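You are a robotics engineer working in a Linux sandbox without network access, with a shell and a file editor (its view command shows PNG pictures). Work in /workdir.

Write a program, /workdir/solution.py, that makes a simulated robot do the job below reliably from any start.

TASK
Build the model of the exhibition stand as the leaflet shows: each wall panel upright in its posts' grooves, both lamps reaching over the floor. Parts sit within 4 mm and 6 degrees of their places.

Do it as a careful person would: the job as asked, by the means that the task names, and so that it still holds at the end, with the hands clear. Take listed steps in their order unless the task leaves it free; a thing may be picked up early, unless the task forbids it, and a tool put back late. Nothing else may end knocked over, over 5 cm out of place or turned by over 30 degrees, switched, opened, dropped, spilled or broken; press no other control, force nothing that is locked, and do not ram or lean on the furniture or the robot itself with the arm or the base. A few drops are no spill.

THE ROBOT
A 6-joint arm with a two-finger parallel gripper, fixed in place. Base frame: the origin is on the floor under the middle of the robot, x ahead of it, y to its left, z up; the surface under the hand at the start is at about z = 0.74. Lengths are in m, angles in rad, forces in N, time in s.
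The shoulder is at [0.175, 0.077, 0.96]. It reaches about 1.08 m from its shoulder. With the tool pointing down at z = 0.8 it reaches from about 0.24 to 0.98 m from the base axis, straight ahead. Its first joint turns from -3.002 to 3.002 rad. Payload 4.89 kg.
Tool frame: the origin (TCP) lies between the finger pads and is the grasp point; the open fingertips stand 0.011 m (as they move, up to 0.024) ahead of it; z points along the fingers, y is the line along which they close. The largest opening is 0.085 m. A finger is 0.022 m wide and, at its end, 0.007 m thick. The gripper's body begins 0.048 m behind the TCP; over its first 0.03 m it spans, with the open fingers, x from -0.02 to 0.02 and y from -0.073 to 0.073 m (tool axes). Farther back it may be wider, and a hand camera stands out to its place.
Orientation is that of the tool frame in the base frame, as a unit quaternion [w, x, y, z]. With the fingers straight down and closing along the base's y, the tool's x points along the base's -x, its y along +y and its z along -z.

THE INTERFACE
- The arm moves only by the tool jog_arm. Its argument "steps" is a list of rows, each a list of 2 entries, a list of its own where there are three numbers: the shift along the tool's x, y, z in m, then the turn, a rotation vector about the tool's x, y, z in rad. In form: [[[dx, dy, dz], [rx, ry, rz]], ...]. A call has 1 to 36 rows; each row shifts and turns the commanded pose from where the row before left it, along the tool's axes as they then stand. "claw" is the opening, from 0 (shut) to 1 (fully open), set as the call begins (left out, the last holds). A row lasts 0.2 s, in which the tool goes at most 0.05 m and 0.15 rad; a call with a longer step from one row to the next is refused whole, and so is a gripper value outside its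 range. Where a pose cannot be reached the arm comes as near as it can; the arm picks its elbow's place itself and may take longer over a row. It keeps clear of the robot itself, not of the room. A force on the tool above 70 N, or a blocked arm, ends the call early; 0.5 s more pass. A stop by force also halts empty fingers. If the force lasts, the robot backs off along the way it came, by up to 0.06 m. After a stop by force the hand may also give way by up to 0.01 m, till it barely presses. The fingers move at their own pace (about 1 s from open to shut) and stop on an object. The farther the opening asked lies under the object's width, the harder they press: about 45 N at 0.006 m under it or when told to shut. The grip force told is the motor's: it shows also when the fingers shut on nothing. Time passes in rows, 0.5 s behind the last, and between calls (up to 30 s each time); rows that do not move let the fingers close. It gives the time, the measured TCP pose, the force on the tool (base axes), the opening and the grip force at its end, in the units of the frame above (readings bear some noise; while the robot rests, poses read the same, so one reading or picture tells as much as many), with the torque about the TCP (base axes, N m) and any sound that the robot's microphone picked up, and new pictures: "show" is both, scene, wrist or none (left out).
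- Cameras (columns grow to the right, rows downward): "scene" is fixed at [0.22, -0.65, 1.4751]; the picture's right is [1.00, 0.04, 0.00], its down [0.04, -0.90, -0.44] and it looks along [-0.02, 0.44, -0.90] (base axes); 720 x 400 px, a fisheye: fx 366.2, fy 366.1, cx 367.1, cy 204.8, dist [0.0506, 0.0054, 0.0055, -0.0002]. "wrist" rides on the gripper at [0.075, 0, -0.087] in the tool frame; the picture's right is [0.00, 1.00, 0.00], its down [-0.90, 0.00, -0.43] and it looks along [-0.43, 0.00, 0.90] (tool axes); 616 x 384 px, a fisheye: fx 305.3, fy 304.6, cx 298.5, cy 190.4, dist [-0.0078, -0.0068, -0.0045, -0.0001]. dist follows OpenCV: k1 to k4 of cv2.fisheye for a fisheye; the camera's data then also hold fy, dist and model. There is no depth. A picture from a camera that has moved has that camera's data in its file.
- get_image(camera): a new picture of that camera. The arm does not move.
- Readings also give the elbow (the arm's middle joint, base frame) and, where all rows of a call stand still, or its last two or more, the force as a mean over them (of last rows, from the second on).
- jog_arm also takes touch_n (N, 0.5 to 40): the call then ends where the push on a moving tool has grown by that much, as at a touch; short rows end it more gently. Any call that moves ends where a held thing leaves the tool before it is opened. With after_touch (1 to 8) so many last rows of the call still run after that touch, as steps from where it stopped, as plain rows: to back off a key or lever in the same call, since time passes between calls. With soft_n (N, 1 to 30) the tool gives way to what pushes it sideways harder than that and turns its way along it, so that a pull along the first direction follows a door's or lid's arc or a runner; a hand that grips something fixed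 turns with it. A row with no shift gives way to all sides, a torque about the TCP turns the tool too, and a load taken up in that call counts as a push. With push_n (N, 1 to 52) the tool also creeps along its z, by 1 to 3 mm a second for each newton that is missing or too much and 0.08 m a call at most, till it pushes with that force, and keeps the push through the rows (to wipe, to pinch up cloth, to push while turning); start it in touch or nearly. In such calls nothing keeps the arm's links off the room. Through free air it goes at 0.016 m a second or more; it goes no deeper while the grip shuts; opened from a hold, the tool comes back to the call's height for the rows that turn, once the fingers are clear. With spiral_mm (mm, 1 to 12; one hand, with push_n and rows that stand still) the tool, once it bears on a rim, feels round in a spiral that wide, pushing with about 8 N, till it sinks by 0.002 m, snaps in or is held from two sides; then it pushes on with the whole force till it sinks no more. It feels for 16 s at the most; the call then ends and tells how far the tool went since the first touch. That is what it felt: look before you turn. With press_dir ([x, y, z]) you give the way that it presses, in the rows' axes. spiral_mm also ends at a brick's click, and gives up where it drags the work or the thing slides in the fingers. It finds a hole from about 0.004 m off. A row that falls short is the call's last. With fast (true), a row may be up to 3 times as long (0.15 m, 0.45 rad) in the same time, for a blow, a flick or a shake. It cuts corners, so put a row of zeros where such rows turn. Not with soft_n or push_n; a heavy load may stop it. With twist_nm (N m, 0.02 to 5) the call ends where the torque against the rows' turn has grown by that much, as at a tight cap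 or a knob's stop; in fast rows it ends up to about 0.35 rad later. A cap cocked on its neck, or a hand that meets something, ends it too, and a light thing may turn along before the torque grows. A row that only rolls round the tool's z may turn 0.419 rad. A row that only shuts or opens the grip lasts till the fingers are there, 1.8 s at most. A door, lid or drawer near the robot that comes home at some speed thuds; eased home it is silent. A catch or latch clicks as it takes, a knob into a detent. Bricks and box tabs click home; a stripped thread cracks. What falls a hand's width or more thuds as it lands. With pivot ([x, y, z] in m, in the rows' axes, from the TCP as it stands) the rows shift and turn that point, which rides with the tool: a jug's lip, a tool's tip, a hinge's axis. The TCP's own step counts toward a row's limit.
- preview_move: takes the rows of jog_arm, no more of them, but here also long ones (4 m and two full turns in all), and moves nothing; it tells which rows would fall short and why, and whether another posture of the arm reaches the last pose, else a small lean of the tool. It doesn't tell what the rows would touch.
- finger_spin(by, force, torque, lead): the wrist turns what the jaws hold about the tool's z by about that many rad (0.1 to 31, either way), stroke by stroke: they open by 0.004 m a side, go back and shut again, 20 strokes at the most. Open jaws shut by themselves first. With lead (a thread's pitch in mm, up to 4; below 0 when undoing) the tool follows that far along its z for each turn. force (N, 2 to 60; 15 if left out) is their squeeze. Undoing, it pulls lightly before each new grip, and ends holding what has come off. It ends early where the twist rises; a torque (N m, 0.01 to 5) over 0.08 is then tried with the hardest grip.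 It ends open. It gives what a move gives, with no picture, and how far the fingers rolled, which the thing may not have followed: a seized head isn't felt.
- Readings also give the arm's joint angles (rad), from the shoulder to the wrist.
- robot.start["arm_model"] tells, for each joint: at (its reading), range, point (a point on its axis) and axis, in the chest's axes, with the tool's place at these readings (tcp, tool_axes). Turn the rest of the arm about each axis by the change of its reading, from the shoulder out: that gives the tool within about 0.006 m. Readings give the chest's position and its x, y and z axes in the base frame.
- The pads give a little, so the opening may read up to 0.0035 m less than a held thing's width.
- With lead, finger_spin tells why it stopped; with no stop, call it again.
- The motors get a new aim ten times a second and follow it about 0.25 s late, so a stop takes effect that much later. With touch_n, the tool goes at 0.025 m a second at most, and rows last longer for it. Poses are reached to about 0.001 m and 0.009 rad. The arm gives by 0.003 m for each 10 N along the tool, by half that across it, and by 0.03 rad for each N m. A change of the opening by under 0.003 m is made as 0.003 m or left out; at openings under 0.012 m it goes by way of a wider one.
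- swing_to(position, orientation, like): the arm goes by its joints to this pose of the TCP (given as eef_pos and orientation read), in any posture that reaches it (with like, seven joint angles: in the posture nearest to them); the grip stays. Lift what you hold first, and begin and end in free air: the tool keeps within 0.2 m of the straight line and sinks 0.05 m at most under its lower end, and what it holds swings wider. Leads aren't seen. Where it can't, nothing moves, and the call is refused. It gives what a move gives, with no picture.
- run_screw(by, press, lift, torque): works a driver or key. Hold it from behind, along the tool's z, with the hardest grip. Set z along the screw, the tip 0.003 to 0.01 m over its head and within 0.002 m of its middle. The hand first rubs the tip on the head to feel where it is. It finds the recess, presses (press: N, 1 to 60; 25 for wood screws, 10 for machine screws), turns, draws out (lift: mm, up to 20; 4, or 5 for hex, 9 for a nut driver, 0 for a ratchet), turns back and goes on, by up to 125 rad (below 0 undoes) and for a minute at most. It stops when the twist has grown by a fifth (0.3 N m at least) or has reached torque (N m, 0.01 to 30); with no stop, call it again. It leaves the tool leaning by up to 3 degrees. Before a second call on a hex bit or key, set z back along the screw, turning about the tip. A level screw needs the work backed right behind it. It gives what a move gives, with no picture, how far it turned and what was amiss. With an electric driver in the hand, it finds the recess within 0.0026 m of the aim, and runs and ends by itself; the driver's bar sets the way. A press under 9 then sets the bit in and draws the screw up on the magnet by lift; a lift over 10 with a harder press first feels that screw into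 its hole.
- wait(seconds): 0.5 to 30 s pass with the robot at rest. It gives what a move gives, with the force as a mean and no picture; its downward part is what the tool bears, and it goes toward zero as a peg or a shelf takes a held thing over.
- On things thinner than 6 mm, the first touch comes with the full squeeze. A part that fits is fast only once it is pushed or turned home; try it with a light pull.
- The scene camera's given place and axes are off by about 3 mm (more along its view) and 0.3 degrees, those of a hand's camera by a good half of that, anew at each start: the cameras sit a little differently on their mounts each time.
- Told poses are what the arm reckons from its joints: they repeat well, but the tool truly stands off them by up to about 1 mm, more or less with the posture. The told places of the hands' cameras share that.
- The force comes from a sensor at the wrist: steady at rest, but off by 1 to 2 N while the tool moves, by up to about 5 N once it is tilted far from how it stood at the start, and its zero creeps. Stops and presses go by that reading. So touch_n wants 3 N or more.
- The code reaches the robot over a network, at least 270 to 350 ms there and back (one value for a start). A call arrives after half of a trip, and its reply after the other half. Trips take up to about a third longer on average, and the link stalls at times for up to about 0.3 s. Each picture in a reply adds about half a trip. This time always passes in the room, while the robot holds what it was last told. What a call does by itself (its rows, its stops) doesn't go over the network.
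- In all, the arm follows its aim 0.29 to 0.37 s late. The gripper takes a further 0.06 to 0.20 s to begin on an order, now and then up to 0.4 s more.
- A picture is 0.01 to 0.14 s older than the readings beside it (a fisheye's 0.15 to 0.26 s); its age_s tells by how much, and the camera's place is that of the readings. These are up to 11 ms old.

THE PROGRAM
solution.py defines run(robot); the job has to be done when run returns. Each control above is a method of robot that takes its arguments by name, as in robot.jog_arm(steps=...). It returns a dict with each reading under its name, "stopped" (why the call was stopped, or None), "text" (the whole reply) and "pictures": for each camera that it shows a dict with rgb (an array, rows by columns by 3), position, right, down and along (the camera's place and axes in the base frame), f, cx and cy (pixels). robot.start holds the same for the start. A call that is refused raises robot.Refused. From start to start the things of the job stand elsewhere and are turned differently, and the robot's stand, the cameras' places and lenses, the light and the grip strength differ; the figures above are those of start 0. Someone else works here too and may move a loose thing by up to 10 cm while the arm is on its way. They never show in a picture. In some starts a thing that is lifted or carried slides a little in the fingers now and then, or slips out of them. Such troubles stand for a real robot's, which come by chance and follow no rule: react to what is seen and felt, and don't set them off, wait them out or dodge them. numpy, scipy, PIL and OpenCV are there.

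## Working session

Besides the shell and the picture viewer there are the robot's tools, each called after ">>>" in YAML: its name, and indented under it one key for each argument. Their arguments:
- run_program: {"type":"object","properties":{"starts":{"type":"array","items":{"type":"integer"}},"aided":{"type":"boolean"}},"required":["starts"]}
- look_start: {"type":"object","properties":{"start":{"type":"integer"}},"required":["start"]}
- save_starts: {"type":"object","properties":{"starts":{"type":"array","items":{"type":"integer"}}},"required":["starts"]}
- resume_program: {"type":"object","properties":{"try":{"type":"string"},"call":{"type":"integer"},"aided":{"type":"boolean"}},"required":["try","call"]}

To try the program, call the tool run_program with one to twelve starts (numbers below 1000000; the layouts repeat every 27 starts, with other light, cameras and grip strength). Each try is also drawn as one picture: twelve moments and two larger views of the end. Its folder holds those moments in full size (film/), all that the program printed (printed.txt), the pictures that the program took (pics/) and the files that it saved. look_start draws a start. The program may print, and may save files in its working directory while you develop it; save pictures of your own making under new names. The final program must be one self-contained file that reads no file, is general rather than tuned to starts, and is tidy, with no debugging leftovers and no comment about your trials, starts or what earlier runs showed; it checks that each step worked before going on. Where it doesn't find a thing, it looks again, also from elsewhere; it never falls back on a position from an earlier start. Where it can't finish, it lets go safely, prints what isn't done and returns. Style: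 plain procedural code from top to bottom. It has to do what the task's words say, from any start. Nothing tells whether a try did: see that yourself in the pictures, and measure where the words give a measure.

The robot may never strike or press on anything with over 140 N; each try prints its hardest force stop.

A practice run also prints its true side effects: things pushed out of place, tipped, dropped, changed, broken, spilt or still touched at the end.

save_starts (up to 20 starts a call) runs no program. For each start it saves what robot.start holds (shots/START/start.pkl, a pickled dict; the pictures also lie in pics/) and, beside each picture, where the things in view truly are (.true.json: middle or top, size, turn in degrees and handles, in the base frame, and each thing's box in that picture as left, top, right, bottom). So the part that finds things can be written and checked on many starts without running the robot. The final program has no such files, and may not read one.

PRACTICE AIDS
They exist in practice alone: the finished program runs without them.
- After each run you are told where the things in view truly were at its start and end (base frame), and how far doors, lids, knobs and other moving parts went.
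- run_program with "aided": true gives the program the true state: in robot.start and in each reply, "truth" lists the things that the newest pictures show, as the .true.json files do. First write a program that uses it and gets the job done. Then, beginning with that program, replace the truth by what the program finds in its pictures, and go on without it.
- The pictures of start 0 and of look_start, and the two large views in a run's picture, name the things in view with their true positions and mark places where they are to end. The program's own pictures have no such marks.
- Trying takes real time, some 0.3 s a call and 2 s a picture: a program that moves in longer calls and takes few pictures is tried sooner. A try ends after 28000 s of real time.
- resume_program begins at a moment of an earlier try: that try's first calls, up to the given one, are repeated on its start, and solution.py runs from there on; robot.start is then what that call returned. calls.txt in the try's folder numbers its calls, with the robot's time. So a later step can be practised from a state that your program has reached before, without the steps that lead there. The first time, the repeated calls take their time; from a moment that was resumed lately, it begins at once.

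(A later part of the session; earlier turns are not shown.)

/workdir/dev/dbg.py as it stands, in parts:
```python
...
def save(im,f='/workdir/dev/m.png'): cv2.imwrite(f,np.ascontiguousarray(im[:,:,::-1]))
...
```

```bash
cd /workdir; python3 - <<'E'
from PIL import Image
ims=[Image.open(f'runs/045_start434/film/{n}') for n in ('00_0s.png','04_191s.png','07_456s.png','11_1090s.png')]
print([i.size for i in ims])
W=Image.new('RGB',(1400,1000))
for k,i in enumerate(ims):
    w,h=i.size
    c=i.crop((w-280,h-200,w,h)).resize((700,500),Image.LANCZOS)
    W.paste(c,((k%2)*700,(k//2)*500))
W.save('/tmp/v434.png')
E
cat dev/src/20_parts.py dev/src/65_world.py; cat dev/x_log.py dev/t120.py dev/wd.py
```

```text
[(640, 400), (640, 400), (640, 400), (640, 400)]


# ---------------------------------------------------------------- the kit
# Shapes are in mm, with the origin in the middle of the underside.

POST_HOLES = [(-138, 92), (-46, 92), (46, 92), (138, 92), (-138, -92), (138, -92)]
SLOTS = {"post rack": [(x, y) for y in (-50, 0, 50) for x in (-25, 25)],
         "panel rack": [(0, y) for y in (-90, -30, 30, 90)]}
FLOOR_TOP = 28


def floor_solids():
    skin = (FLOOR_TOP - 0.04, FLOOR_TOP)
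    mark = (FLOOR_TOP, FLOOR_TOP + 0.04)
    pockets = [block(22.6, 22.6, mark, "board", (-90, 35)), block(28.6, 28.6, mark, "board", (85, 35)),
               disc(28.4, mark, "board", (-45, -35)), block(60.6, 25.6, mark, "board", (70, -45))]
    holes = [block(16, 16, mark, "hole", at) for at in POST_HOLES]
    return [block(320, 230, (0, skin[0])), block(320, 230, skin, "slate")] + pockets + holes


def post_solids():
    levels = ((0, 7.4, 2.5), (4, 7.7, 2.2), (150, 7.7, 2.2), (154, 7.4, 2.5))
    bars = [solid([(sx * x, sy * y, z) for z, outer, inner in levels
                   for x in (inner, outer) for y in (inner, outer)], "metal")
            for sx in (-1, 1) for sy in (-1, 1)]
    return bars + [block(7.2, 7.2, (0, 154), "metal")]


def post_rack_solids(filled):
    posts = [block(15.4, 15.4, (30, 158), "metal", at) for at in SLOTS["post rack"] if filled]
    return [block(90, 140, (0, 30), "board")] + posts


def panel_shape(width, colour, stripe=None):
    band = [block(width + 0.08, 3.08, (16.8, 24), stripe)] if stripe else []
    return shape([block(width, 3, (0, 120), colour)] + band, least=6)


def panel_rack_solids():
    slots = [block(84, 4, (22, 22.04), None, at) for at in SLOTS["panel rack"]]
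    return [block(200, 220, (0, 22), "board")] + slots


def racked_panel_hints():
    return [([block(83, 9, (22, 100), colour, at) for at in SLOTS["panel rack"]], False)
            for colour in ("jade", "orange", "purple")]


def table_solids():
    return [disc(28.2, (0, 7.3), "metal"), disc(7.7, (7.3, 50), "metal"), disc(34, (50, 58), "cork")]


def lamp_solids():
    return [block(22.3, 22.3, (0, 22), "black"),
            box((-1.5, 1.5), (-32, -11.15), (18.5, 21), "metal"),
            solid(ring(11.8, 8.5, (0, -35), 12) + ring(6.8, 20.5, (0, -35), 12), "black")]


def beam_solids():
    caps = [block(22.3, 22.3, (0, 22), "teal", (x, 0)) for x in (-138, 138)]
    return caps + [block(253.7, 9.8, (0, 22), "teal")]


def leaflet_solids():
    sheet = [(x, y + back, z) for x in (-210.5, 210.5) for y, z in ((0, 4), (150, 265)) for back in (0, 1)]
    return [solid(sheet, "paper"), box((-210, 210), (1, 191), (0, 3.5))]


SHAPES = {
    "floor": shape(floor_solids(), 4 * MM),
    "leaflet": shape(leaflet_solids(), 6 * MM),
    "post rack": shape(post_rack_solids(False), 4 * MM),
    "filled post rack": shape(post_rack_solids(True), 4 * MM),
    "panel rack": shape(panel_rack_solids(), 4 * MM, hints=racked_panel_hints()),
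    "table": shape(table_solids(), hints=[(table_solids()[:1], True)]),
    "tower": shape([block(27.6, 27.6, (0, 70.5), "yellow"), block(27.6, 27.6, (70.5, 76), "black")]),
    "plinth": shape([block(21.7, 21.7, (0, 48), "white"), disc(20, (48, 51), "black")]),
    "counter": shape([block(59.6, 24.4, (0, 50), "green"), block(64.4, 28.2, (50, 53), "white")]),
    "post": shape(post_solids()),
    "teal panel": panel_shape(83, "jade"),
    "white panel": panel_shape(83, "white"),
    "orange panel": panel_shape(83, "orange"),
    "purple panel": panel_shape(175, "purple"),
    "lamp": shape(lamp_solids(), 1.5 * MM),
    "beam": shape(beam_solids()),
}
# The same with the stripes and sockets that tell which way up a fallen part lies.
MARKED = {
    **SHAPES,
    "teal panel": panel_shape(83, "jade", "white"),
    "white panel": panel_shape(83, "white", "jade"),
    "orange panel": panel_shape(83, "orange", "white"),
    "purple panel": panel_shape(175, "purple", "white"),
    "beam": shape(beam_solids() + [block(16, 16, (-0.04, 0), None, (x, 0)) for x in (-138, 138)]),
}


def handling(widths, grips, depth, turns, end=0):
    return SimpleNamespace(widths=widths, grips=grips, depth=depth * MM, turns=turns, end=end * MM)


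# A part's widths across its y and its x, where the jaws can take it so; its grips, each as the x and z
# of the point to hold and how far the fingertips pass it; how deep it goes in; in how many turns it fits;
# and for a long part, how far along its x the camera has to stand to see its end.
POST_GRIPS = [(0, 142, 21), (0, 130, 21), (0, 116, 21), (0, 103, 14), (0, 90, 9), (0, 90, 0)]
PANEL_GRIPS = [(0, 104, 22), (0, 86, 22), (-15, 90, 22), (15, 90, 22)]
PARTS = {
    "table": handling((34, 34), [(0, 54, 18), (0, 54, 9)], 6, 12),
    "tower": handling((27.6, 27.6), [(0, 64, 20), (0, 68, 8), (0, 55, 5)], 6, 4),
    "plinth": handling((21.7, 21.7), [(0, 38, 18), (0, 42, 8), (0, 33, 2)], 6, 4),
    "counter": handling((28.2, 64.4), [(0, 51, 16), (0, 51, 9), (0, 47, 4)], 6, 2),
    "post": handling((15.4, 15.4), POST_GRIPS, 22, 4),
    "teal panel": handling((3, None), PANEL_GRIPS, 132, 2, 50),
    "white panel": handling((3, None), PANEL_GRIPS, 132, 2, 50),
    "orange panel": handling((3, None), PANEL_GRIPS, 132, 2, 50),
    "purple panel": handling((3, None), [(x, z, 22) for z in (104, 88) for x in (-35, 35, 0, -62, 62)], 132, 2, 96),
    "lamp": handling((22.3, 22.3), [(0, 14, 9), (0, 17, 7), (0, 11, 2), (-12.5, 12, 4), (12.5, 12, 4)], 11, 1),
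    "beam": handling((9.8, None), [(x, z, 9) for z in (13, 17) for x in (-60, 60, 0)], 11, 2, 127),
}


def middle_of(form):
    return (form["low"] + form["high"]) / 2


def rests_of(kind):
    """The ways in which a part can rest on a level: upright, on one of its sides, or upside down if that shows."""
    corners, rests = SHAPES[kind]["corners"], [np.eye(4)]
    planes = ConvexHull(corners).equations
    middle = np.r_[0, 0, corners[:, 2].max() / 2]
    for way in (Y, X, -X)[:{1: 3, 2: 2}.get(PARTS[kind].turns, 1)] + (Z,) * int(np.ptp(corners) < 0.12):
        down = planes[np.argmin(planes[:, :3] @ way / (planes @ np.r_[middle, 1])), :3]
        T = turn(unit(np.cross(Z, down) + 1e-6 * X) * np.arccos(-down[2])) @ pose(-middle)
        rests.append(moved(T, -Z * carry(T, corners)[:, 2].min()))
    return rests


def seat(x, y, z, yaw=0):
    return flat_pose(x * MM, y * MM, z * MM, yaw * DEG)


# The leaflet's steps, with the parts' seats in the floor's frame.
STEPS = [
    [("table", seat(-45, -35, 22)), ("tower", seat(85, 35, 22)),
     ("plinth", seat(-90, 35, 22)), ("counter", seat(70, -45, 22))],
    [("post", seat(x, y, 6)) for x, y in POST_HOLES],
    [("teal panel", seat(-92, 92, 28)), ("white panel", seat(0, 92, 28)), ("orange panel", seat(92, 92, 28))],
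    [("purple panel", seat(-138, 0, 28, 90))],
    [("lamp", seat(-46, 92, 149)), ("lamp", seat(46, 92, 149))],
    [("beam", seat(0, -92, 149))],
]


# ---------------------------------------------------------------- what stands where

@dataclass(eq=False)
class Thing:
    kind: str
    pose: np.ndarray
    seat: np.ndarray = None
    doubtful: bool = False
    home: np.ndarray = None
    dropped: bool = False


def outline_boxes(kind, T):
    """Boxes round a thing of this kind and pose."""
    form = SHAPES[kind]
    if kind == "leaflet":
        _, depth, height = np.ptp(form["solids"][0]["corners"], axis=0)
        slanted = T @ turn(X * np.arctan2(height, depth))
        return [bounds((-0.215, 0, -0.05), (0.215, np.hypot(depth, height) + 0.01, 0.006), slanted)]
    if kind in ("lamp", "beam"):
        return [bounds(body["corners"].min(0), body["corners"].max(0), T) for body in form["solids"]]
    return [bounds(form["low"], form["high"], T)]


def scenery(job, *without):
    """The things that can hide something from the camera."""
    return [(SHAPES[thing.kind]["solids"], job.tool @ job.hold if thing is job.held else thing.pose)
            for thing in job.things if thing not in without]


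def obstacles_but(job, *without):
    bench = bounds((-3, -3, job.level - 0.5), (3, 3, job.level))
    return [bench] + [b for thing in job.things if thing not in without for b in outline_boxes(thing.kind, thing.pose)]


def laden_boxes(opening, kind=None, hold=None):
    return hand_boxes(opening) + (outline_boxes(kind, hold) if kind else [])


def settle_parts(job):
    """What is built on the floor goes with it."""
    for thing in job.things:
        if thing.seat is not None:
            thing.pose = job.floor.pose @ thing.seat


def set_floor(job, T):
    job.floor.pose = flat_pose(T[0, 3], T[1, 3], job.level, yaw_of(T))
    settle_parts(job)


def spare(job, kind):
    return [thing for thing in job.things if thing.kind == kind and thing.seat is None]


def open_tasks(job):
    """The empty seats in the leaflet's order.  Within one of its steps the far ones come first."""
    def nearness(task):
        return -bearing_of(job, (job.floor.pose @ task[1])[:3, 3])[0] if job.floor else 0

    taken = [thing.seat[:3, 3] for thing in job.things if thing.seat is not None]
    return [(kind, place) for step in STEPS for kind, place in sorted(step, key=nearness)
            if not any(np.allclose(place[:3, 3], spot) for spot in taken)]


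# ======== dev logging
import pickle, time, os
np.set_printoptions(suppress=True, linewidth=220, precision=2)
DEV = SimpleNamespace(job=None, n=0, calls=0, t0=time.time(), fits=[], quiet=0, resume=None, stop=None)
def show(T): return f"{(T[:3,3]*1000).round(1)} yaw {yaw_of(T)/DEG:.1f} tilt {(T[:2,2]/DEG).round(1)}"
def tw(T): return f"{(T[:3,3]*1000).round(2)} {(turn_vector(T)/DEG).round(2)}"
def P(*a): print(f"[{DEV.calls}]", *a, file=open('log.txt', 'a'))
class Counting:
    def __init__(s, r): s._r = r
    def __getattr__(s, k):
        v = getattr(s._r, k)
        if k in ('jog_arm', 'preview_move', 'wait', 'get_image'):
            def f(**kw):
                DEV.calls += 1
                r = v(**kw)
                if k == 'jog_arm':
                    print(DEV.calls, len(kw['steps']), {a: b for a, b in kw.items() if a != 'steps'}, r['eef_pos'], r['contact_force'], r['ft_torque'], r['grip_width'], (r['stopped'] or '')[:60], file=open('jogs.txt', 'a'))
                if k == 'jog_arm' and r['stopped'] and 'as much as was asked' not in r['stopped']: P('   STOPPED', r['stopped'], r['contact_force'], r['grip_width'])
                if k == 'jog_arm':
                    for l in r['text'].split('\n'):
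                        if 'sound' in l or 'heard' in l or 'thud' in l: P('   SOUND', l)
                return r
            return f
        return v
def wrap(name, after=None, before=None):
    f = globals()[name]
    def g(*a, **k):
        b = before(*a, **k) if before else None
        try: r = f(*a, **k)
        except Trouble as e:
            if name in ('do_next', 'survey', 'way_to', 'withdraw'): P('  TROUBLE in', name, e)
            raise
        if after: after(r, b, *a, **k)
        return r
    globals()[name] = g
def dump_view(v, job):
    d = {k: x for k, x in v.items() if isinstance(k, str) and k not in ('slopes', 'tones', 'rgb', 'truth')}
    d['png'] = cv2.imencode('.png', v['rgb'])[1]
    d['things'] = [(t.kind, t.pose.copy(), t is job.held) for t in job.things]; d['hold'] = getattr(job, 'hold', None); d['calls'] = DEV.calls
    d['truth'] = job.reply.get('truth'); d['reply'] = {k: x for k, x in job.reply.items() if k not in ('pictures', 'truth')}; d['cam'] = camera_pose(job.reply['pictures']['wrist'])
    os.makedirs('v', exist_ok=True); pickle.dump(d, open(f'v/{DEV.calls:04d}.pkl', 'wb'))
wrap('snap', lambda r, b, job, *a, **k: dump_view(r, job))
wrap('best_in', lambda r, b, job, views, kind, *a, **k: P('  best', kind, round(r[0], 2), show(r[1]) if r[1] is not None else ''))
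wrap('calibrate', lambda r, b, *a: P('  calibrate', len(a[0]), show(r[0]), tw(r[1])))
def checkpoint(job):
    if job.held: return
    d = {k: v for k, v in vars(job).items() if k not in ('robot', 'reply', 'grasp')}
    d['things'] = [(t.kind, t.pose, t.seat, t.doubtful, t.home, t.dropped) for t in job.things]; d['floor'] = job.things.index(job.floor)
    os.makedirs('c', exist_ok=True); pickle.dump(d, open(f'c/{DEV.calls:04d}.pkl', 'wb'))
def restore(robot, f):
    d = pickle.load(open(f, 'rb')); job = SimpleNamespace(**d); job.robot = robot
    job.things = [Thing(*t) for t in d['things']]; job.floor = job.things[d['floor']]; job.reply = robot.start
    DEV.calls = int(f[-8:-4]); return job
def _next(job):
    checkpoint(job); P('=====', [k for k, _ in open_tasks(job)][:1], 'held', job.held and job.held.kind, 'doubt', [t.kind for t in job.things if t.doubtful], round(time.time() - DEV.t0), 's')
    if DEV.stop and DEV.stop(job): raise SystemExit
wrap('do_next', None, _next)
wrap('take', lambda r, b, job, plan: P('  took', round(job.width * 1e3, 1), tw(job.grasp.tool @ job.hold)), lambda job, r: P('  plan', r.part.kind, round(float(r.cost), 1), tw(r.grasp.tool), round(r.grasp.opening, 3)))
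wrap('way_to'); wrap('survey'); wrap('withdraw')
wrap('set_down', None, lambda job, goal: P('  SET_DOWN', job.held.kind, show(goal)))
wrap('draw_floor', lambda r, b, job, shift: P('  drawn', tw(job.floor.pose @ inverse(b)), show(job.floor.pose)), lambda job, shift: (P('  DRAW', shift * 1e3, show(job.floor.pose)), job.floor.pose)[1])
wrap('confirm', lambda r, b, job, thing, views, *a: P('  confirm', thing.kind, len(views), round(r[0], 2), tw(inverse(thing.pose) @ r[1])))
wrap('measure_hold', lambda r, b, job, view, *a: P('  hold', np.round(r, 2), tw(job.hold @ inverse(b))), lambda job, view, *a: job.hold)
wrap('measure_floor', lambda r, b, job, view, place: P('  floor', r, round(DEV.agree, 2), tw(inverse(b) @ job.floor.pose @ place)), lambda job, view, place: job.floor.pose @ place)
wrap('measure_seat', lambda r, b, job, view, kind, place: place[2, 3] > 0.027 and P('  seat', tw(inverse(job.floor.pose @ place) @ r)))
wrap('steer', lambda r, b, job, wanted: P('  steer', DEV.calls - b, tw(inverse(wanted) @ job.tool @ job.hold)), lambda *a: DEV.calls)
wrap('poke', lambda r, b, job, goal, depth: P('  POKE', job.held.kind, r, tw(inverse(goal) @ job.tool @ job.hold), job.reply['contact_force']))
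def _fit(r, b, *a, **k): DEV.agree = r[1]
wrap('fit', _fit)
_run = run
def run(robot):
    robot = Counting(robot)
    if DEV.resume:
        job = restore(robot, DEV.resume); globals()['begin'] = lambda r: job; globals()['survey'] = lambda j: None
    try: _run(robot)
    except SystemExit: pass
    P('END', round(time.time() - DEV.t0))
from wd import *
job=load_job(sys.argv[1],int(sys.argv[2])); kind=sys.argv[3]
part=[t for t in job.things if t.kind==kind and t.seat is None and not is_upright(t.pose)] or [t for t in job.things if t.kind==kind and t.seat is None]
part=part[0]
print(show(part.pose), part.pose[:3,2], carry(part.pose,middle_of(SHAPES[kind])), bearing_of(job,part.pose[:3,3]), is_upright(part.pose))
for t in job.things: print(t.kind, show(t.pose), t.seat is not None)
G=grasps_of(kind,not is_upright(part.pose)); print(len(G))
ob=obstacles_but(job,part)
tools=np.array([part.pose@g.taking for g in G])
J,R=joints_for(job.arm,tools); print('reach ok',(R>0).sum(), 'down',((R>0)&(tools[:,2,2]<0.1)).sum())
ok=[]
for g,T,j,r in zip(G,tools,J,R):
    if r>0 and T[2,2]<0.1:
        c=clearance(job.arm,j[None],hand_boxes(g.opening),ob)[0]; cb=clearance(job.arm,j[None],hand_boxes(g.opening),ob[:1])[0]
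        ok.append((c,cb,r,T[:3,2],T[:3,1],g.width,g.opening,hand_strain(job,g,T,way_out(job,part),ob),g.tool[:3,3]))
ok.sort(key=lambda a:-a[0])
for o in ok[:25]: print(*[np.round(x,4) for x in o])
from dbg import *
import dbg,time
dbg.robot_allows=lambda *a:True
def world(s):
    th,arm,level,gain=pickle.load(open(f'/workdir/dev/cache/world_{s}.pkl','rb'))
    job=SimpleNamespace(arm=arm,level=level,held=None,things=[Thing(k,T) for k,T in th],gain=gain,chance=np.random.default_rng(0),bad_grasps=[],floor_drawn=False,bench=pickle.load(open(f'/workdir/dev/cache/bench_{s}.pkl','rb')))
    job.floor=job.things[0]
    b=bearing_of(job,job.floor.pose[:3,3])[1]
    job.aim=job.tool=upright_tool(polar(job,0.5,b,1.15),b); job.width=.085
    return job
import os
LAY=[s for s in range(27) if os.path.exists(f'/workdir/dev/cache/world_{s}.pkl')]
def tilt_of(g): return round(float(np.arcsin(np.clip(g.tool[2,0],-1,1))/DEG))

LOG=[]
def _take(job,plan): job.hold=inverse(plan.grasp.tool); job.held=plan.part; job.plan=plan; job.bad_grasps.append(np.eye(4))
def _set_down(job,goal):
    LOG.append(f'ASIDE:{job.held.kind[:4]}{job.plan.cost:.1f}'); job.held.pose=goal; job.held=None
def _build_in(job,plan,place):
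    if plan.cost>3: LOG.append(f'{plan.part.kind[:3]}{plan.cost:.1f}/{tilt_of(plan.grasp)}')
    plan.part.seat=place@plan.spin; settle_parts(job)
def _draw(job,shift):
    c,g=min(hook_grips(job,shift),key=lambda p:p[0]); left=[t.kind for t in in_floors_way(job,shift)]
    LOG.append(f'DRAW{np.linalg.norm(shift)*1e3:.0f}({c:.1f}){left or ""}'); set_floor(job,moved(job.floor.pose,shift)); job.floor_drawn=True
    if hasattr(job,'hook'): job.hook(job)
dbg.take,dbg.set_down,dbg.build_in,dbg.draw_floor=_take,_set_down,_build_in,_draw
def dry(job):
    LOG.clear(); t=time.time()
    for k in range(35):
        if not open_tasks(job): break
        try: do_next(job)
        except Trouble as e: LOG.append('TROUBLE '+str(e)); break
    return ' '.join(LOG)+f' left {len(open_tasks(job))} {time.time()-t:.0f}s'
```

View /tmp/v434.png

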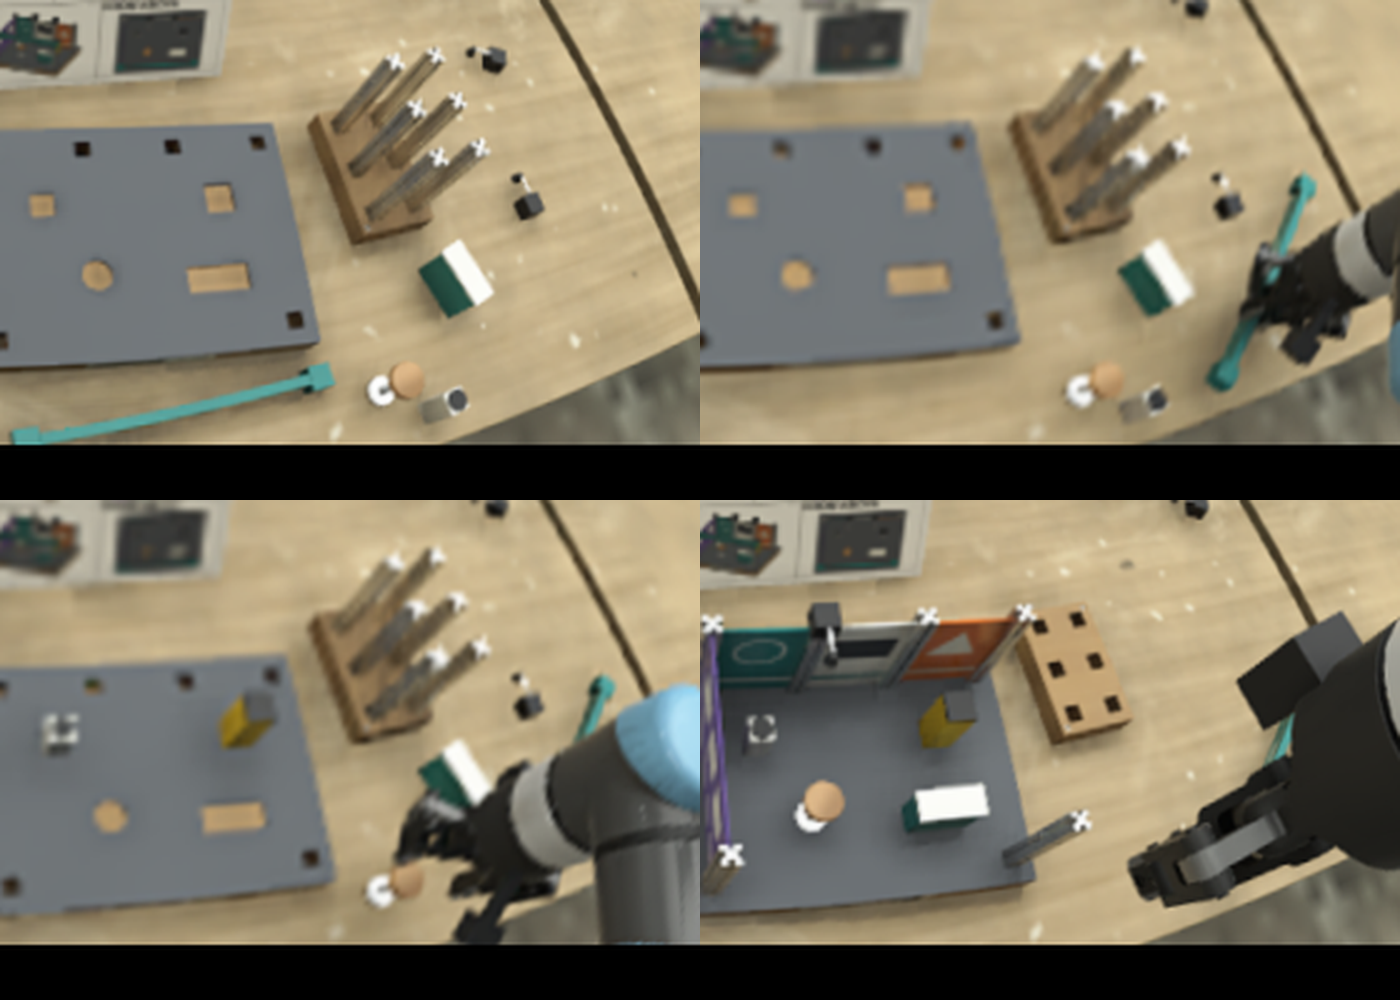

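```bash
cd /workdir; python3 - <<'E'
from PIL import Image, ImageDraw
import glob
W=Image.new('RGB',(4*480,3*360))
for k,s in enumerate(range(424,436)):
    f=sorted(glob.glob(f'runs/045_start{s}/film/*.png'))[-1]
    i=Image.open(f)
    W.paste(i.crop((160,80,640,400)).resize((480,320)),((k%4)*480,(k//4)*360+20))
    ImageDraw.Draw(W).text(((k%4)*480+4,(k//4)*360+4),str(s))
W.save('/tmp/ends.png')
E
cd dev; cat build.py; python3 build.py x_log.py; cat dbg.py | head -40
```

```text
#!/usr/bin/env python3
"""build.py [extra.py ...]: concatenates src/*.py (and dev extras) into solution.py"""
import glob,sys
parts=sorted(glob.glob('/workdir/dev/src/*.py'))+sys.argv[1:]
open('/workdir/solution.py','w').write(''.join(open(f).read() for f in parts))
import numpy as np, cv2, pickle, glob, sys
np.set_printoptions(suppress=True,linewidth=180,precision=4)
for f in sorted(glob.glob('/workdir/dev/src/*.py')): exec(compile(open(f).read(),f,'exec'))
def save(im,f='/workdir/dev/m.png'): cv2.imwrite(f,np.ascontiguousarray(im[:,:,::-1]))
def tile(ims,n):
    h=max(i.shape[0] for i in ims);w=max(i.shape[1] for i in ims)
    ims=[np.pad(i,((0,h-i.shape[0]),(0,w-i.shape[1]),(0,0))) for i in ims]
    while len(ims)%n: ims.append(np.zeros_like(ims[0]))
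    return np.vstack([np.hstack(ims[i:i+n]) for i in range(0,len(ims),n)])
def surveys():
    for f in sorted(glob.glob('/workdir/runs/01[12]_*/survey.pkl')):
        V,th,arm,m=pickle.load(open(f,'rb'))
        yield int(f.split('start')[1].split('/')[0]),V,{k:list(v.values()) for k,v in th.items()},arm,m
def TP(t): return flat_pose(t['centre'][0],t['centre'][1],t['foot_top_z'][0],t['yaw']*DEG)
def ortho(v,F,z,w=1.3,h=0.9,res=0.002,img=None):
    xs=np.arange(-w/2,w/2,res); ys=np.arange(h/2,-h/2,-res)
    P=np.stack([*np.meshgrid(xs,ys),np.zeros((len(ys),len(xs)))],-1); P=carry(F,P); P[...,2]=z
    return sample(v['rgb'] if img is None else img,project(v,P))
def over(v,items,size=440,zoom=None,at=None,others=(),gam=0.7):
    """items: list of (shape,T); crop round the first"""
    ps=[project(v,carry(T,visible_edges(v,f,T,others)[:,0])) for f,T in items]
    p=ps[0]
    if len(p)==0 and at is None: return np.zeros((size,size,3),np.uint8)
    if at is not None: mid=project(v,carry(items[0][1],np.array(at)*MM)); z=zoom
    else: mid=(p.min(0)+p.max(0))/2; z=zoom or size/((p.max(0)-p.min(0)).max()+12)
    M=np.array([[z,0,size/2-z*mid[0]],[0,z,size/2-z*mid[1]]])
    im=cv2.warpAffine(v['rgb'],M,(size,size),flags=cv2.INTER_CUBIC)
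    im=(255*(im/255)**gam).astype(np.uint8)
    for k,p in enumerate(ps):
        for q in p@M[:,:2].T+M[:,2]: cv2.circle(im,(int(round(q[0])),int(round(q[1]))),1 if z>2.5 else 0,[(255,0,0),(0,255,0),(0,0,255)][k%3],-1)
    return im
def oldview(f,opening=0.085):
    r=pickle.load(open(f'/workdir/runs/{f}.pkl','rb')); c=r['pictures']['wrist']
    st=pickle.load(open('/workdir/shots/0/start.pkl','rb')); T0=pose(st['eef_pos'],Rotation.from_matrix(np.transpose(st['arm_model']['tool_axes'])).as_matrix())
    told=inverse(T0)@camera_pose(st['pictures']['wrist']); x=np.load('/workdir/dev/cal0.npy')
    C=camera_pose(c)
    return dict(rgb=c['rgb'],tool=C@inverse(told),eye=C@pose(x[4:7])@turn(x[7:10]),opening=opening,focal=np.array([c['f'],c['fy']]),centre=np.array([c['cx'],c['cy']]),lens=np.r_[c['dist'][::-1],1.0])
def show(T): return f"{(T[:3,3]*1000).round(2)} yaw {yaw_of(T)/DEG:.2f} tilt {(T[:2,2]/DEG).round(2)}"
KIND={'model floor':'floor','grooved post':'post','white wall panel':'white panel','orange wall panel':'orange panel','teal wall panel':'teal panel','purple wall panel':'purple panel','model counter':'counter','model plinth':'plinth','model tower':'tower','model table':'table','fascia beam':'beam','model lamp':'lamp'}
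def truths(th):
```

View /tmp/ends.png

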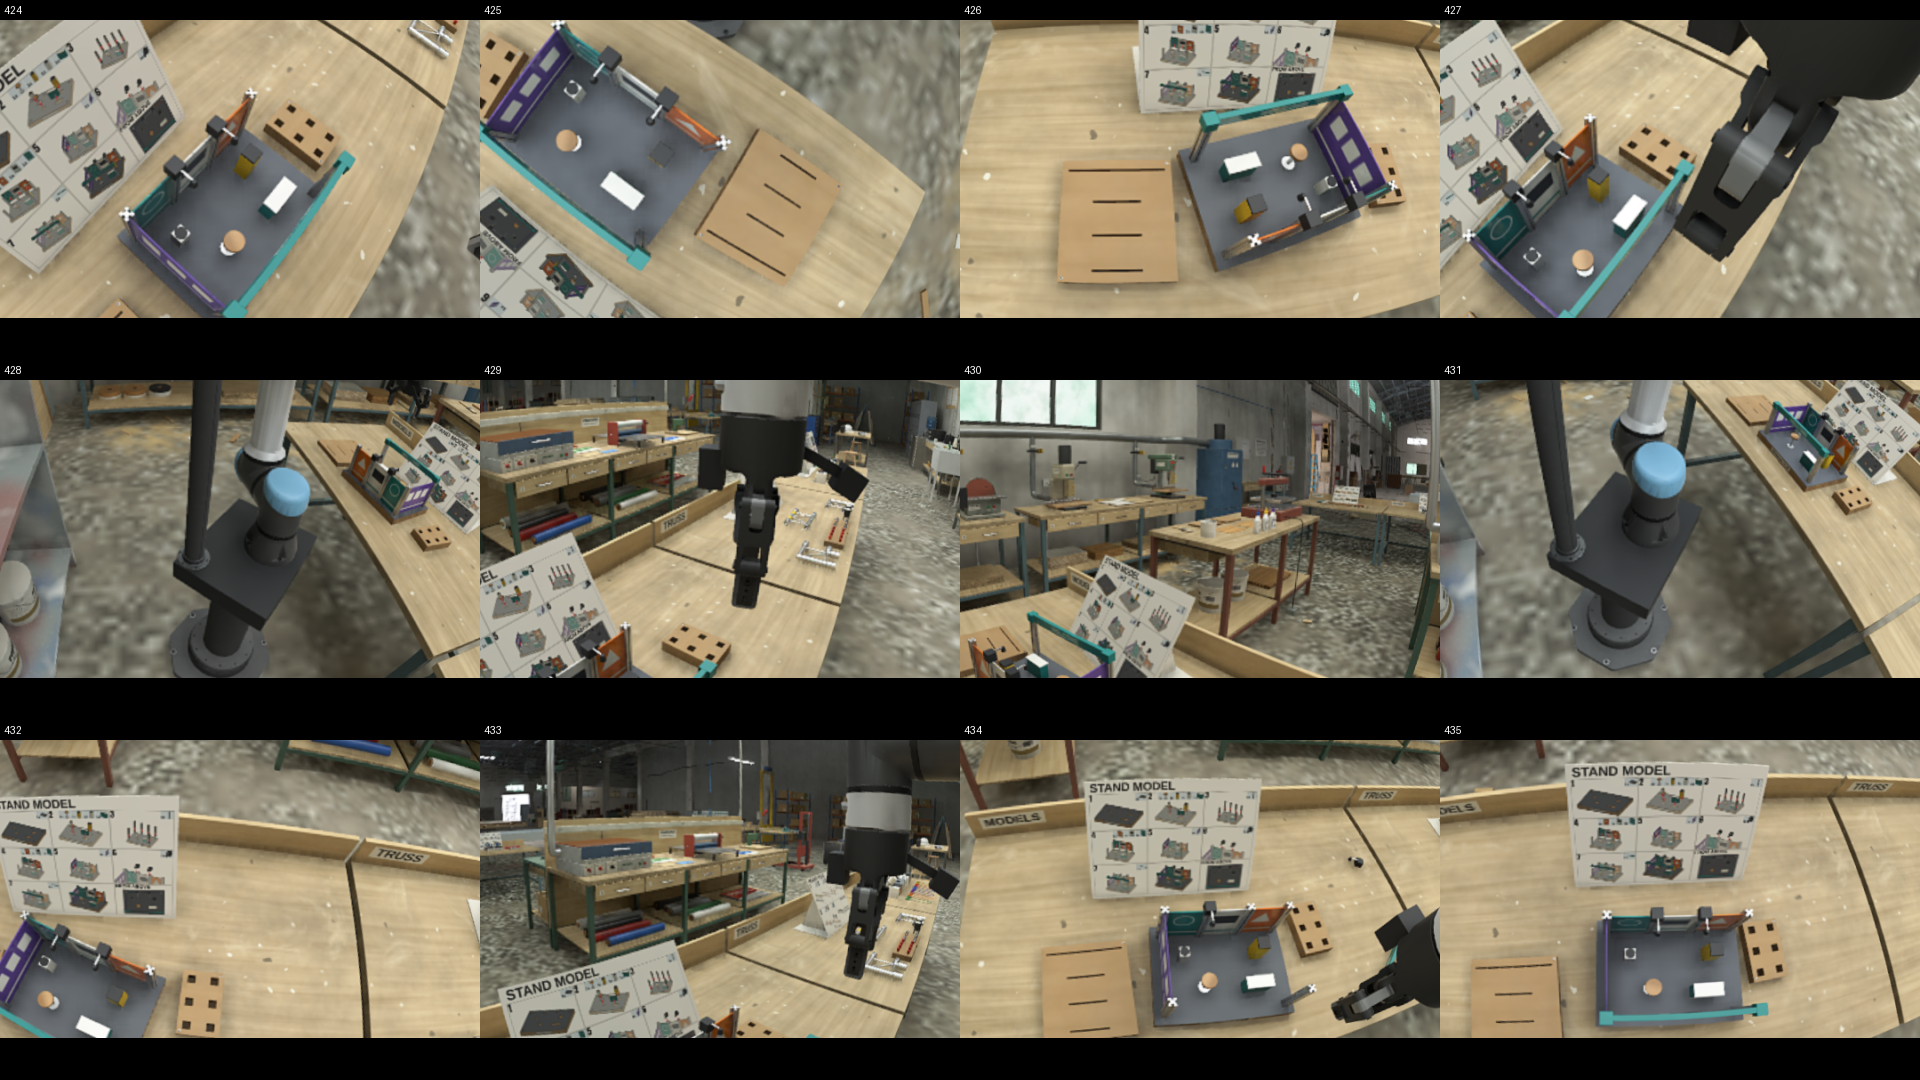

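```bash
cd /workdir; wc -l solution.py; python3 - <<'E'
from PIL import Image, ImageDraw
import glob
S=(427,428,429,430,431,433)
W=Image.new('RGB',(3*616,2*404))
for k,s in enumerate(S):
    f=sorted(glob.glob(f'runs/045_start{s}/pics/*_wrist.png'))[-1]
    i=Image.open(f)
    W.paste(i.resize((616,384)),((k%3)*616,(k//3)*404+20))
    ImageDraw.Draw(W).text(((k%3)*616+4,(k//3)*404+4),f)
W.save('/tmp/ends2.png')
W=Image.new('RGB',(3*640,2*420))
for k,s in enumerate(S):
    i=Image.open(f'runs/045_start{s}/film.png'); w,h=i.size
    W.paste(i.crop((640,h-400,1280,h)),((k%3)*640,(k//3)*420+20))
    ImageDraw.Draw(W).text(((k%3)*640+4,(k//3)*420+4),str(s))
W.save('/tmp/ends3.png')
E
```

```text
2227 solution.py
```

View /tmp/ends2.png

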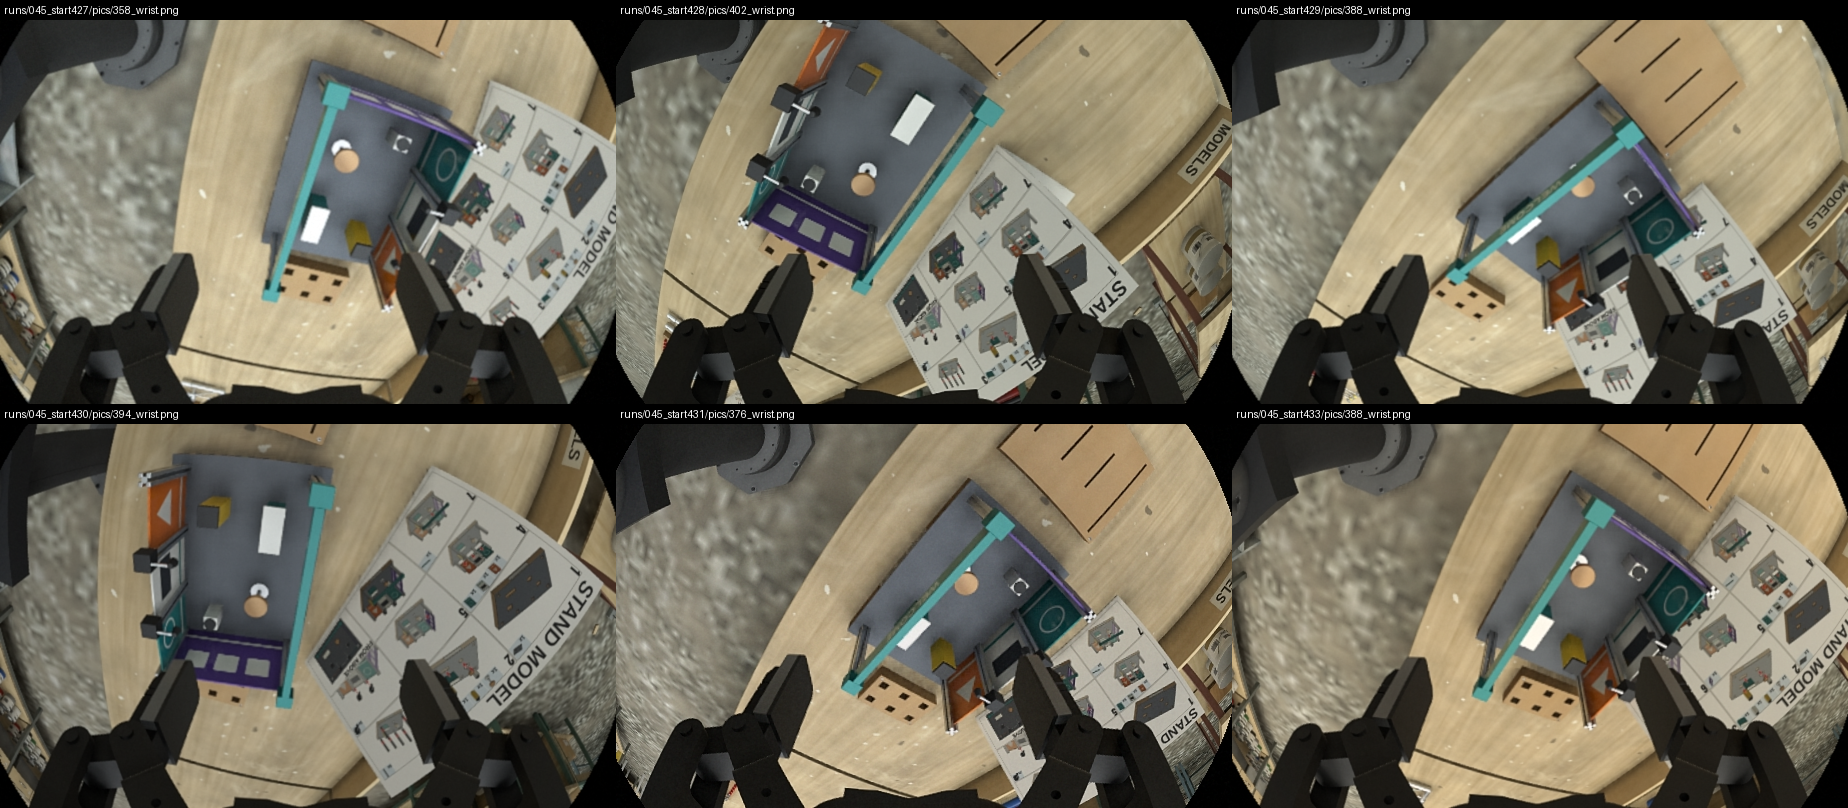

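View /tmp/ends3.png

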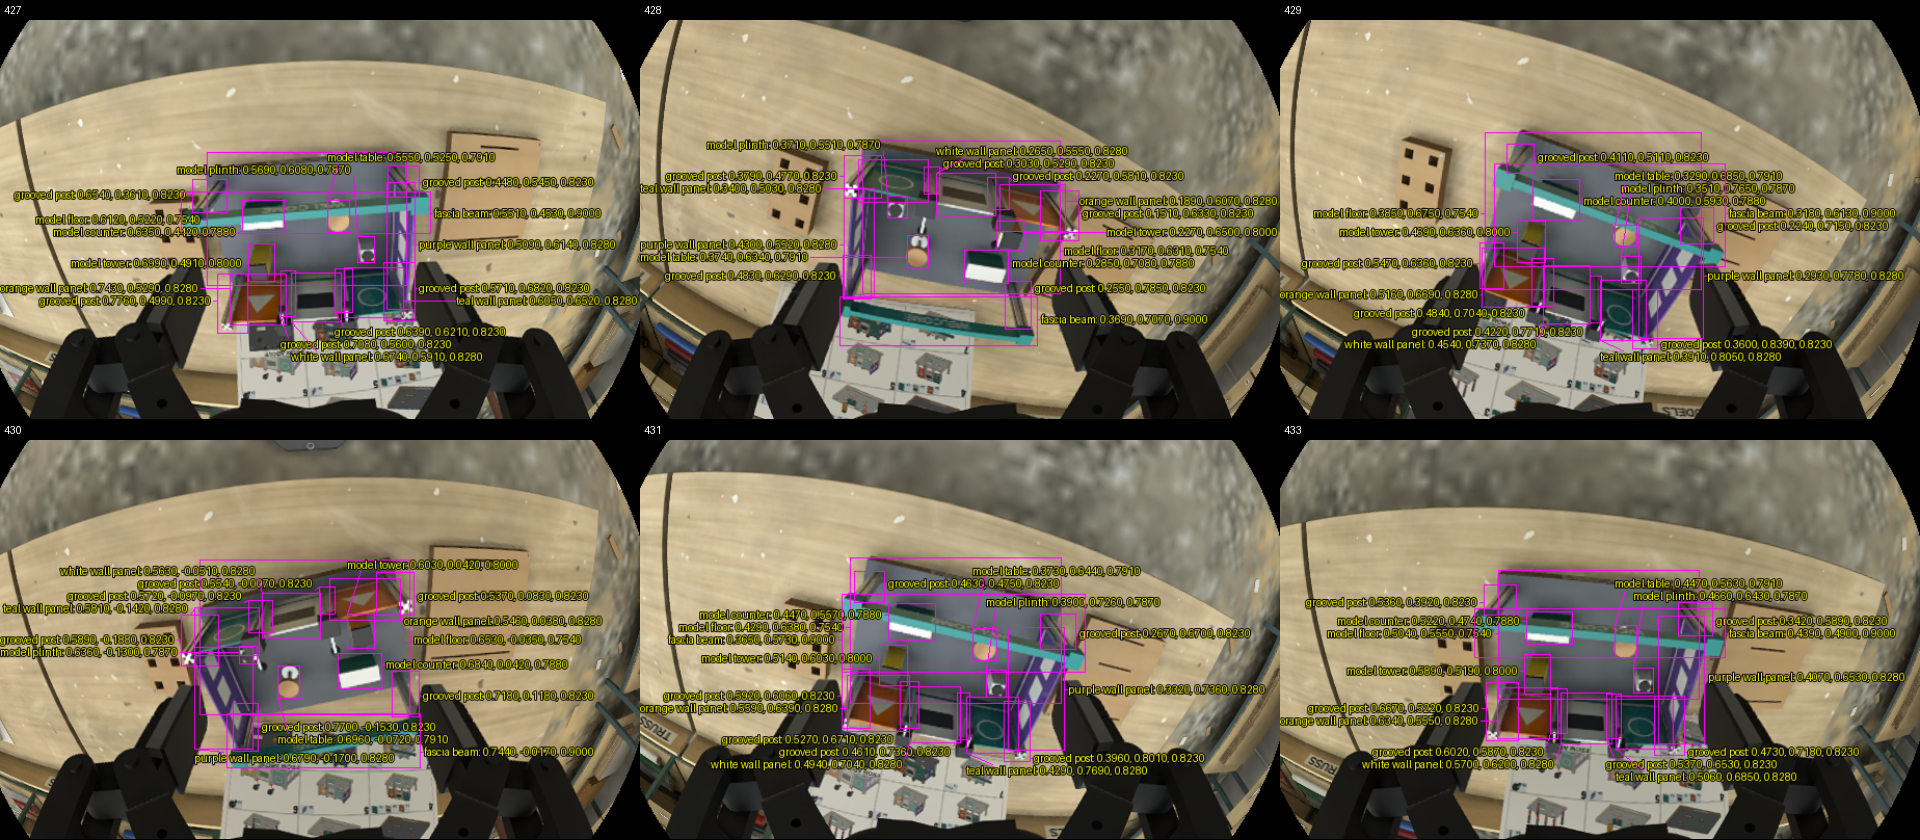

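```bash
cd /workdir; python3 - <<'E'
from PIL import Image, ImageDraw
import glob
S=(427,429,431)
W=Image.new('RGB',(3*616,3*404))
for r,s in enumerate(S):
    for k,f in enumerate(sorted(glob.glob(f'runs/045_start{s}/pics/*_wrist.png'))[-4:-1]):
        i=Image.open(f)
        W.paste(i.resize((616,384)),(k*616,r*404+20))
        ImageDraw.Draw(W).text((k*616+4,r*404+4),f)
W.save('/tmp/ends2.png')
E
```

```text
(no output)
```

View /tmp/ends2.png

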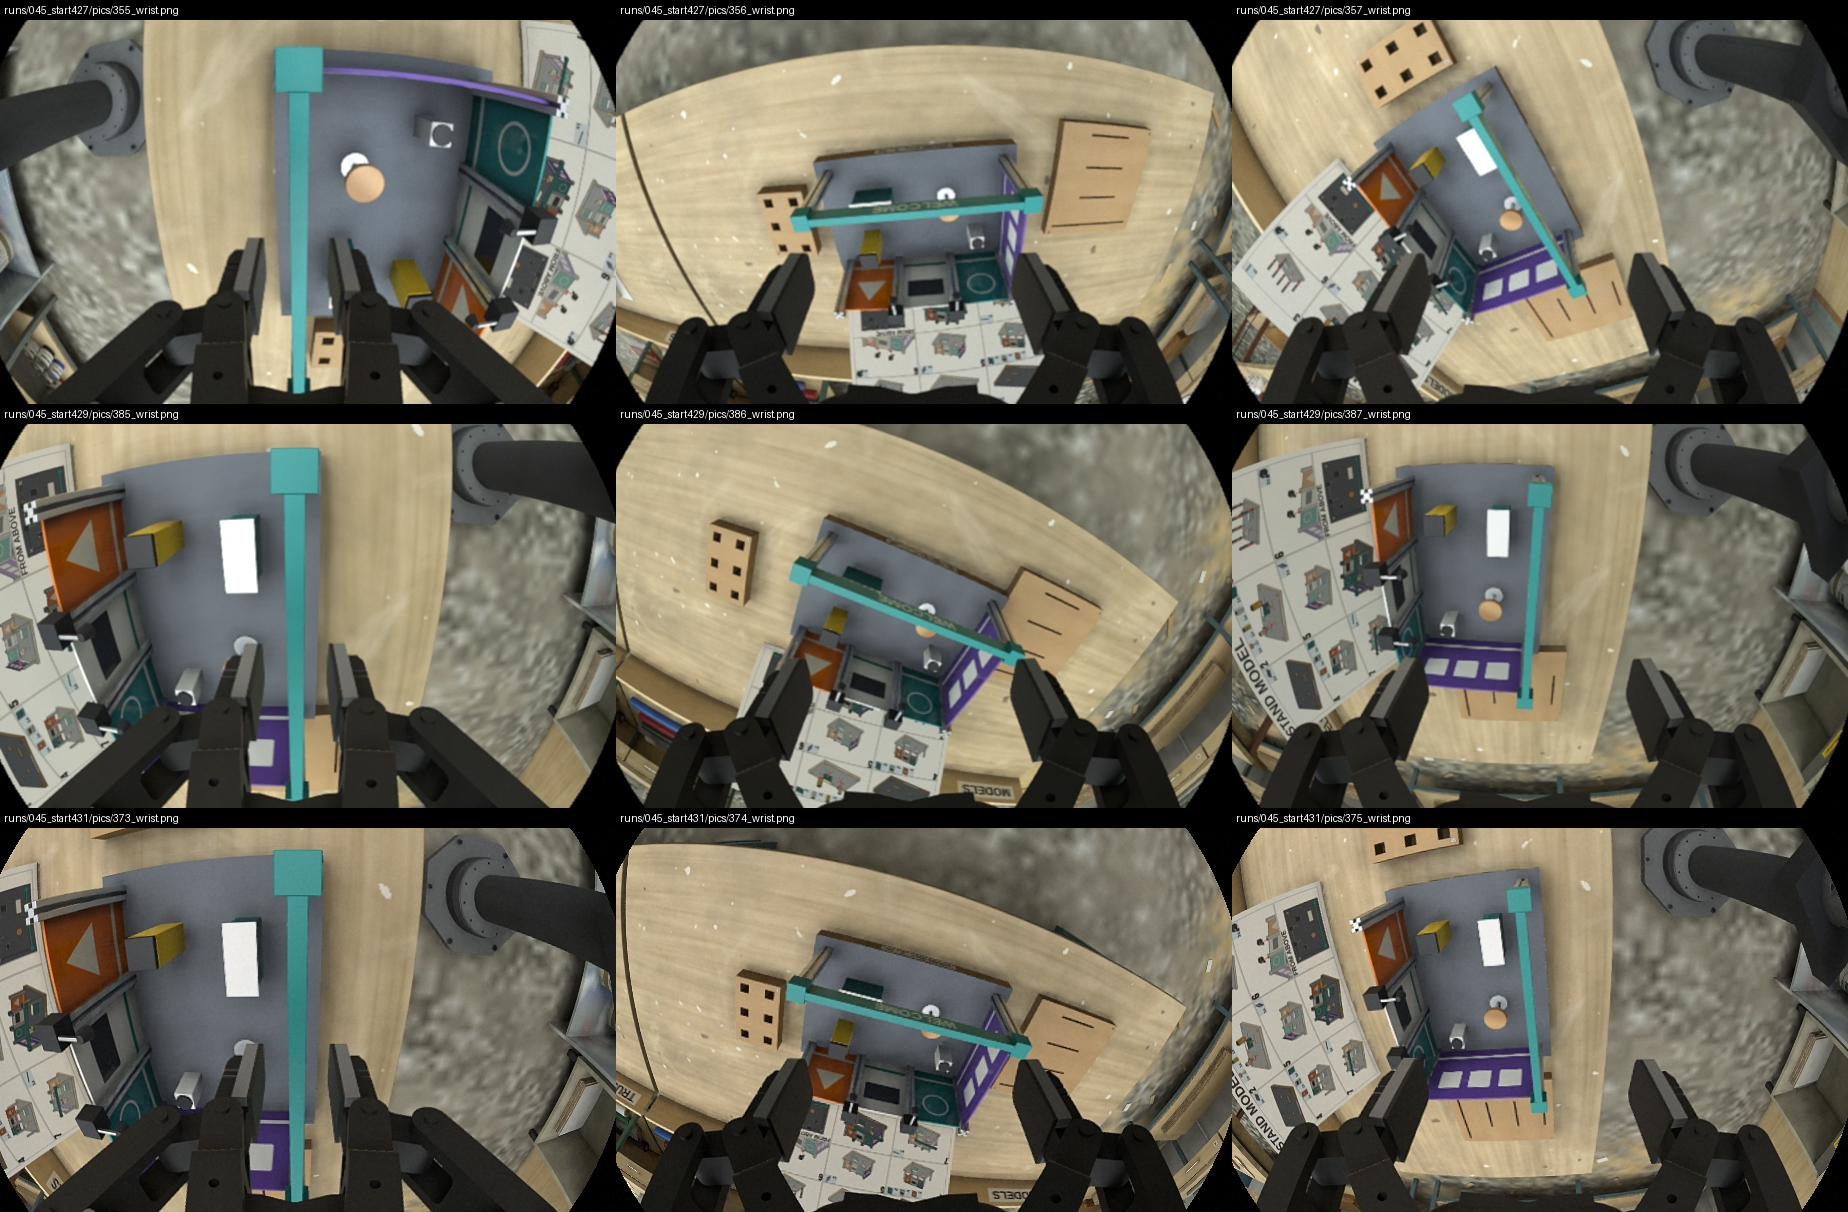

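>>> run_program:
  starts: [434]

```text
start 434: the program ran to its end; ended at 1094 s after 361 calls; force stops 0; side effects: none; picture: runs/046_start434/film.png
truly, at the start (base frame, m): model floor middle [0.546, 0.641, 0.754], turned -52.0 degrees; grooved post middle [0.704, 0.449, 0.821], turned -45.0 degrees; grooved post middle [0.739, 0.414, 0.821], turned -45.0 degrees; grooved post middle [0.739, 0.484, 0.821], turned -45.0 degrees; grooved post middle [0.774, 0.449, 0.821], turned -45.0 degrees; grooved post middle [0.774, 0.52, 0.821], turned -45.0 degrees; grooved post middle [0.81, 0.484, 0.821], turned -45.0 degrees; white wall panel middle [0.242, 0.765, 0.804], turned -45.0 degrees; orange wall panel middle [0.284, 0.807, 0.804], turned -45.0 degrees; teal wall panel middle [0.327, 0.85, 0.804], turned -45.0 degrees; purple wall panel middle [0.366, 0.89, 0.804], turned -45.0 degrees; model counter middle [0.689, 0.341, 0.766], turned -120.0 degrees; model plinth middle [0.567, 0.304, 0.765], turned -37.0 degrees; model tower middle [0.36, 0.525, 0.778], turned -59.0 degrees; model table middle [0.555, 0.361, 0.769], turned 147.0 degrees; fascia beam middle [0.431, 0.524, 0.751], turned -45.0 degrees
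truly, at the end (base frame, m): model floor middle [0.521, 0.61, 0.754], turned -51.0 degrees; grooved post middle [0.679, 0.56, 0.823], turned 39.0 degrees; grooved post middle [0.536, 0.444, 0.823], turned 39.0 degrees; grooved post middle [0.622, 0.631, 0.823], turned -51.0 degrees; grooved post middle [0.363, 0.659, 0.823], turned -51.0 degrees; grooved post middle [0.506, 0.775, 0.823], turned -51.0 degrees; grooved post middle [0.564, 0.703, 0.823], turned -51.0 degrees; white wall panel middle [0.593, 0.668, 0.828], turned -51.0 degrees; orange wall panel middle [0.651, 0.596, 0.828], turned 129.0 degrees; teal wall panel middle [0.535, 0.739, 0.828], turned -51.0 degrees; purple wall panel middle [0.435, 0.718, 0.828], turned -141.0 degrees; model counter middle [0.53, 0.527, 0.788], turned 129.0 degrees; model plinth middle [0.492, 0.701, 0.787], turned -51.0 degrees; model tower middle [0.602, 0.565, 0.8], turned -51.0 degrees; model table middle [0.466, 0.622, 0.791], turned 175.0 degrees; fascia beam middle [0.449, 0.552, 0.9], turned -51.0 degrees
The stand is built.
```

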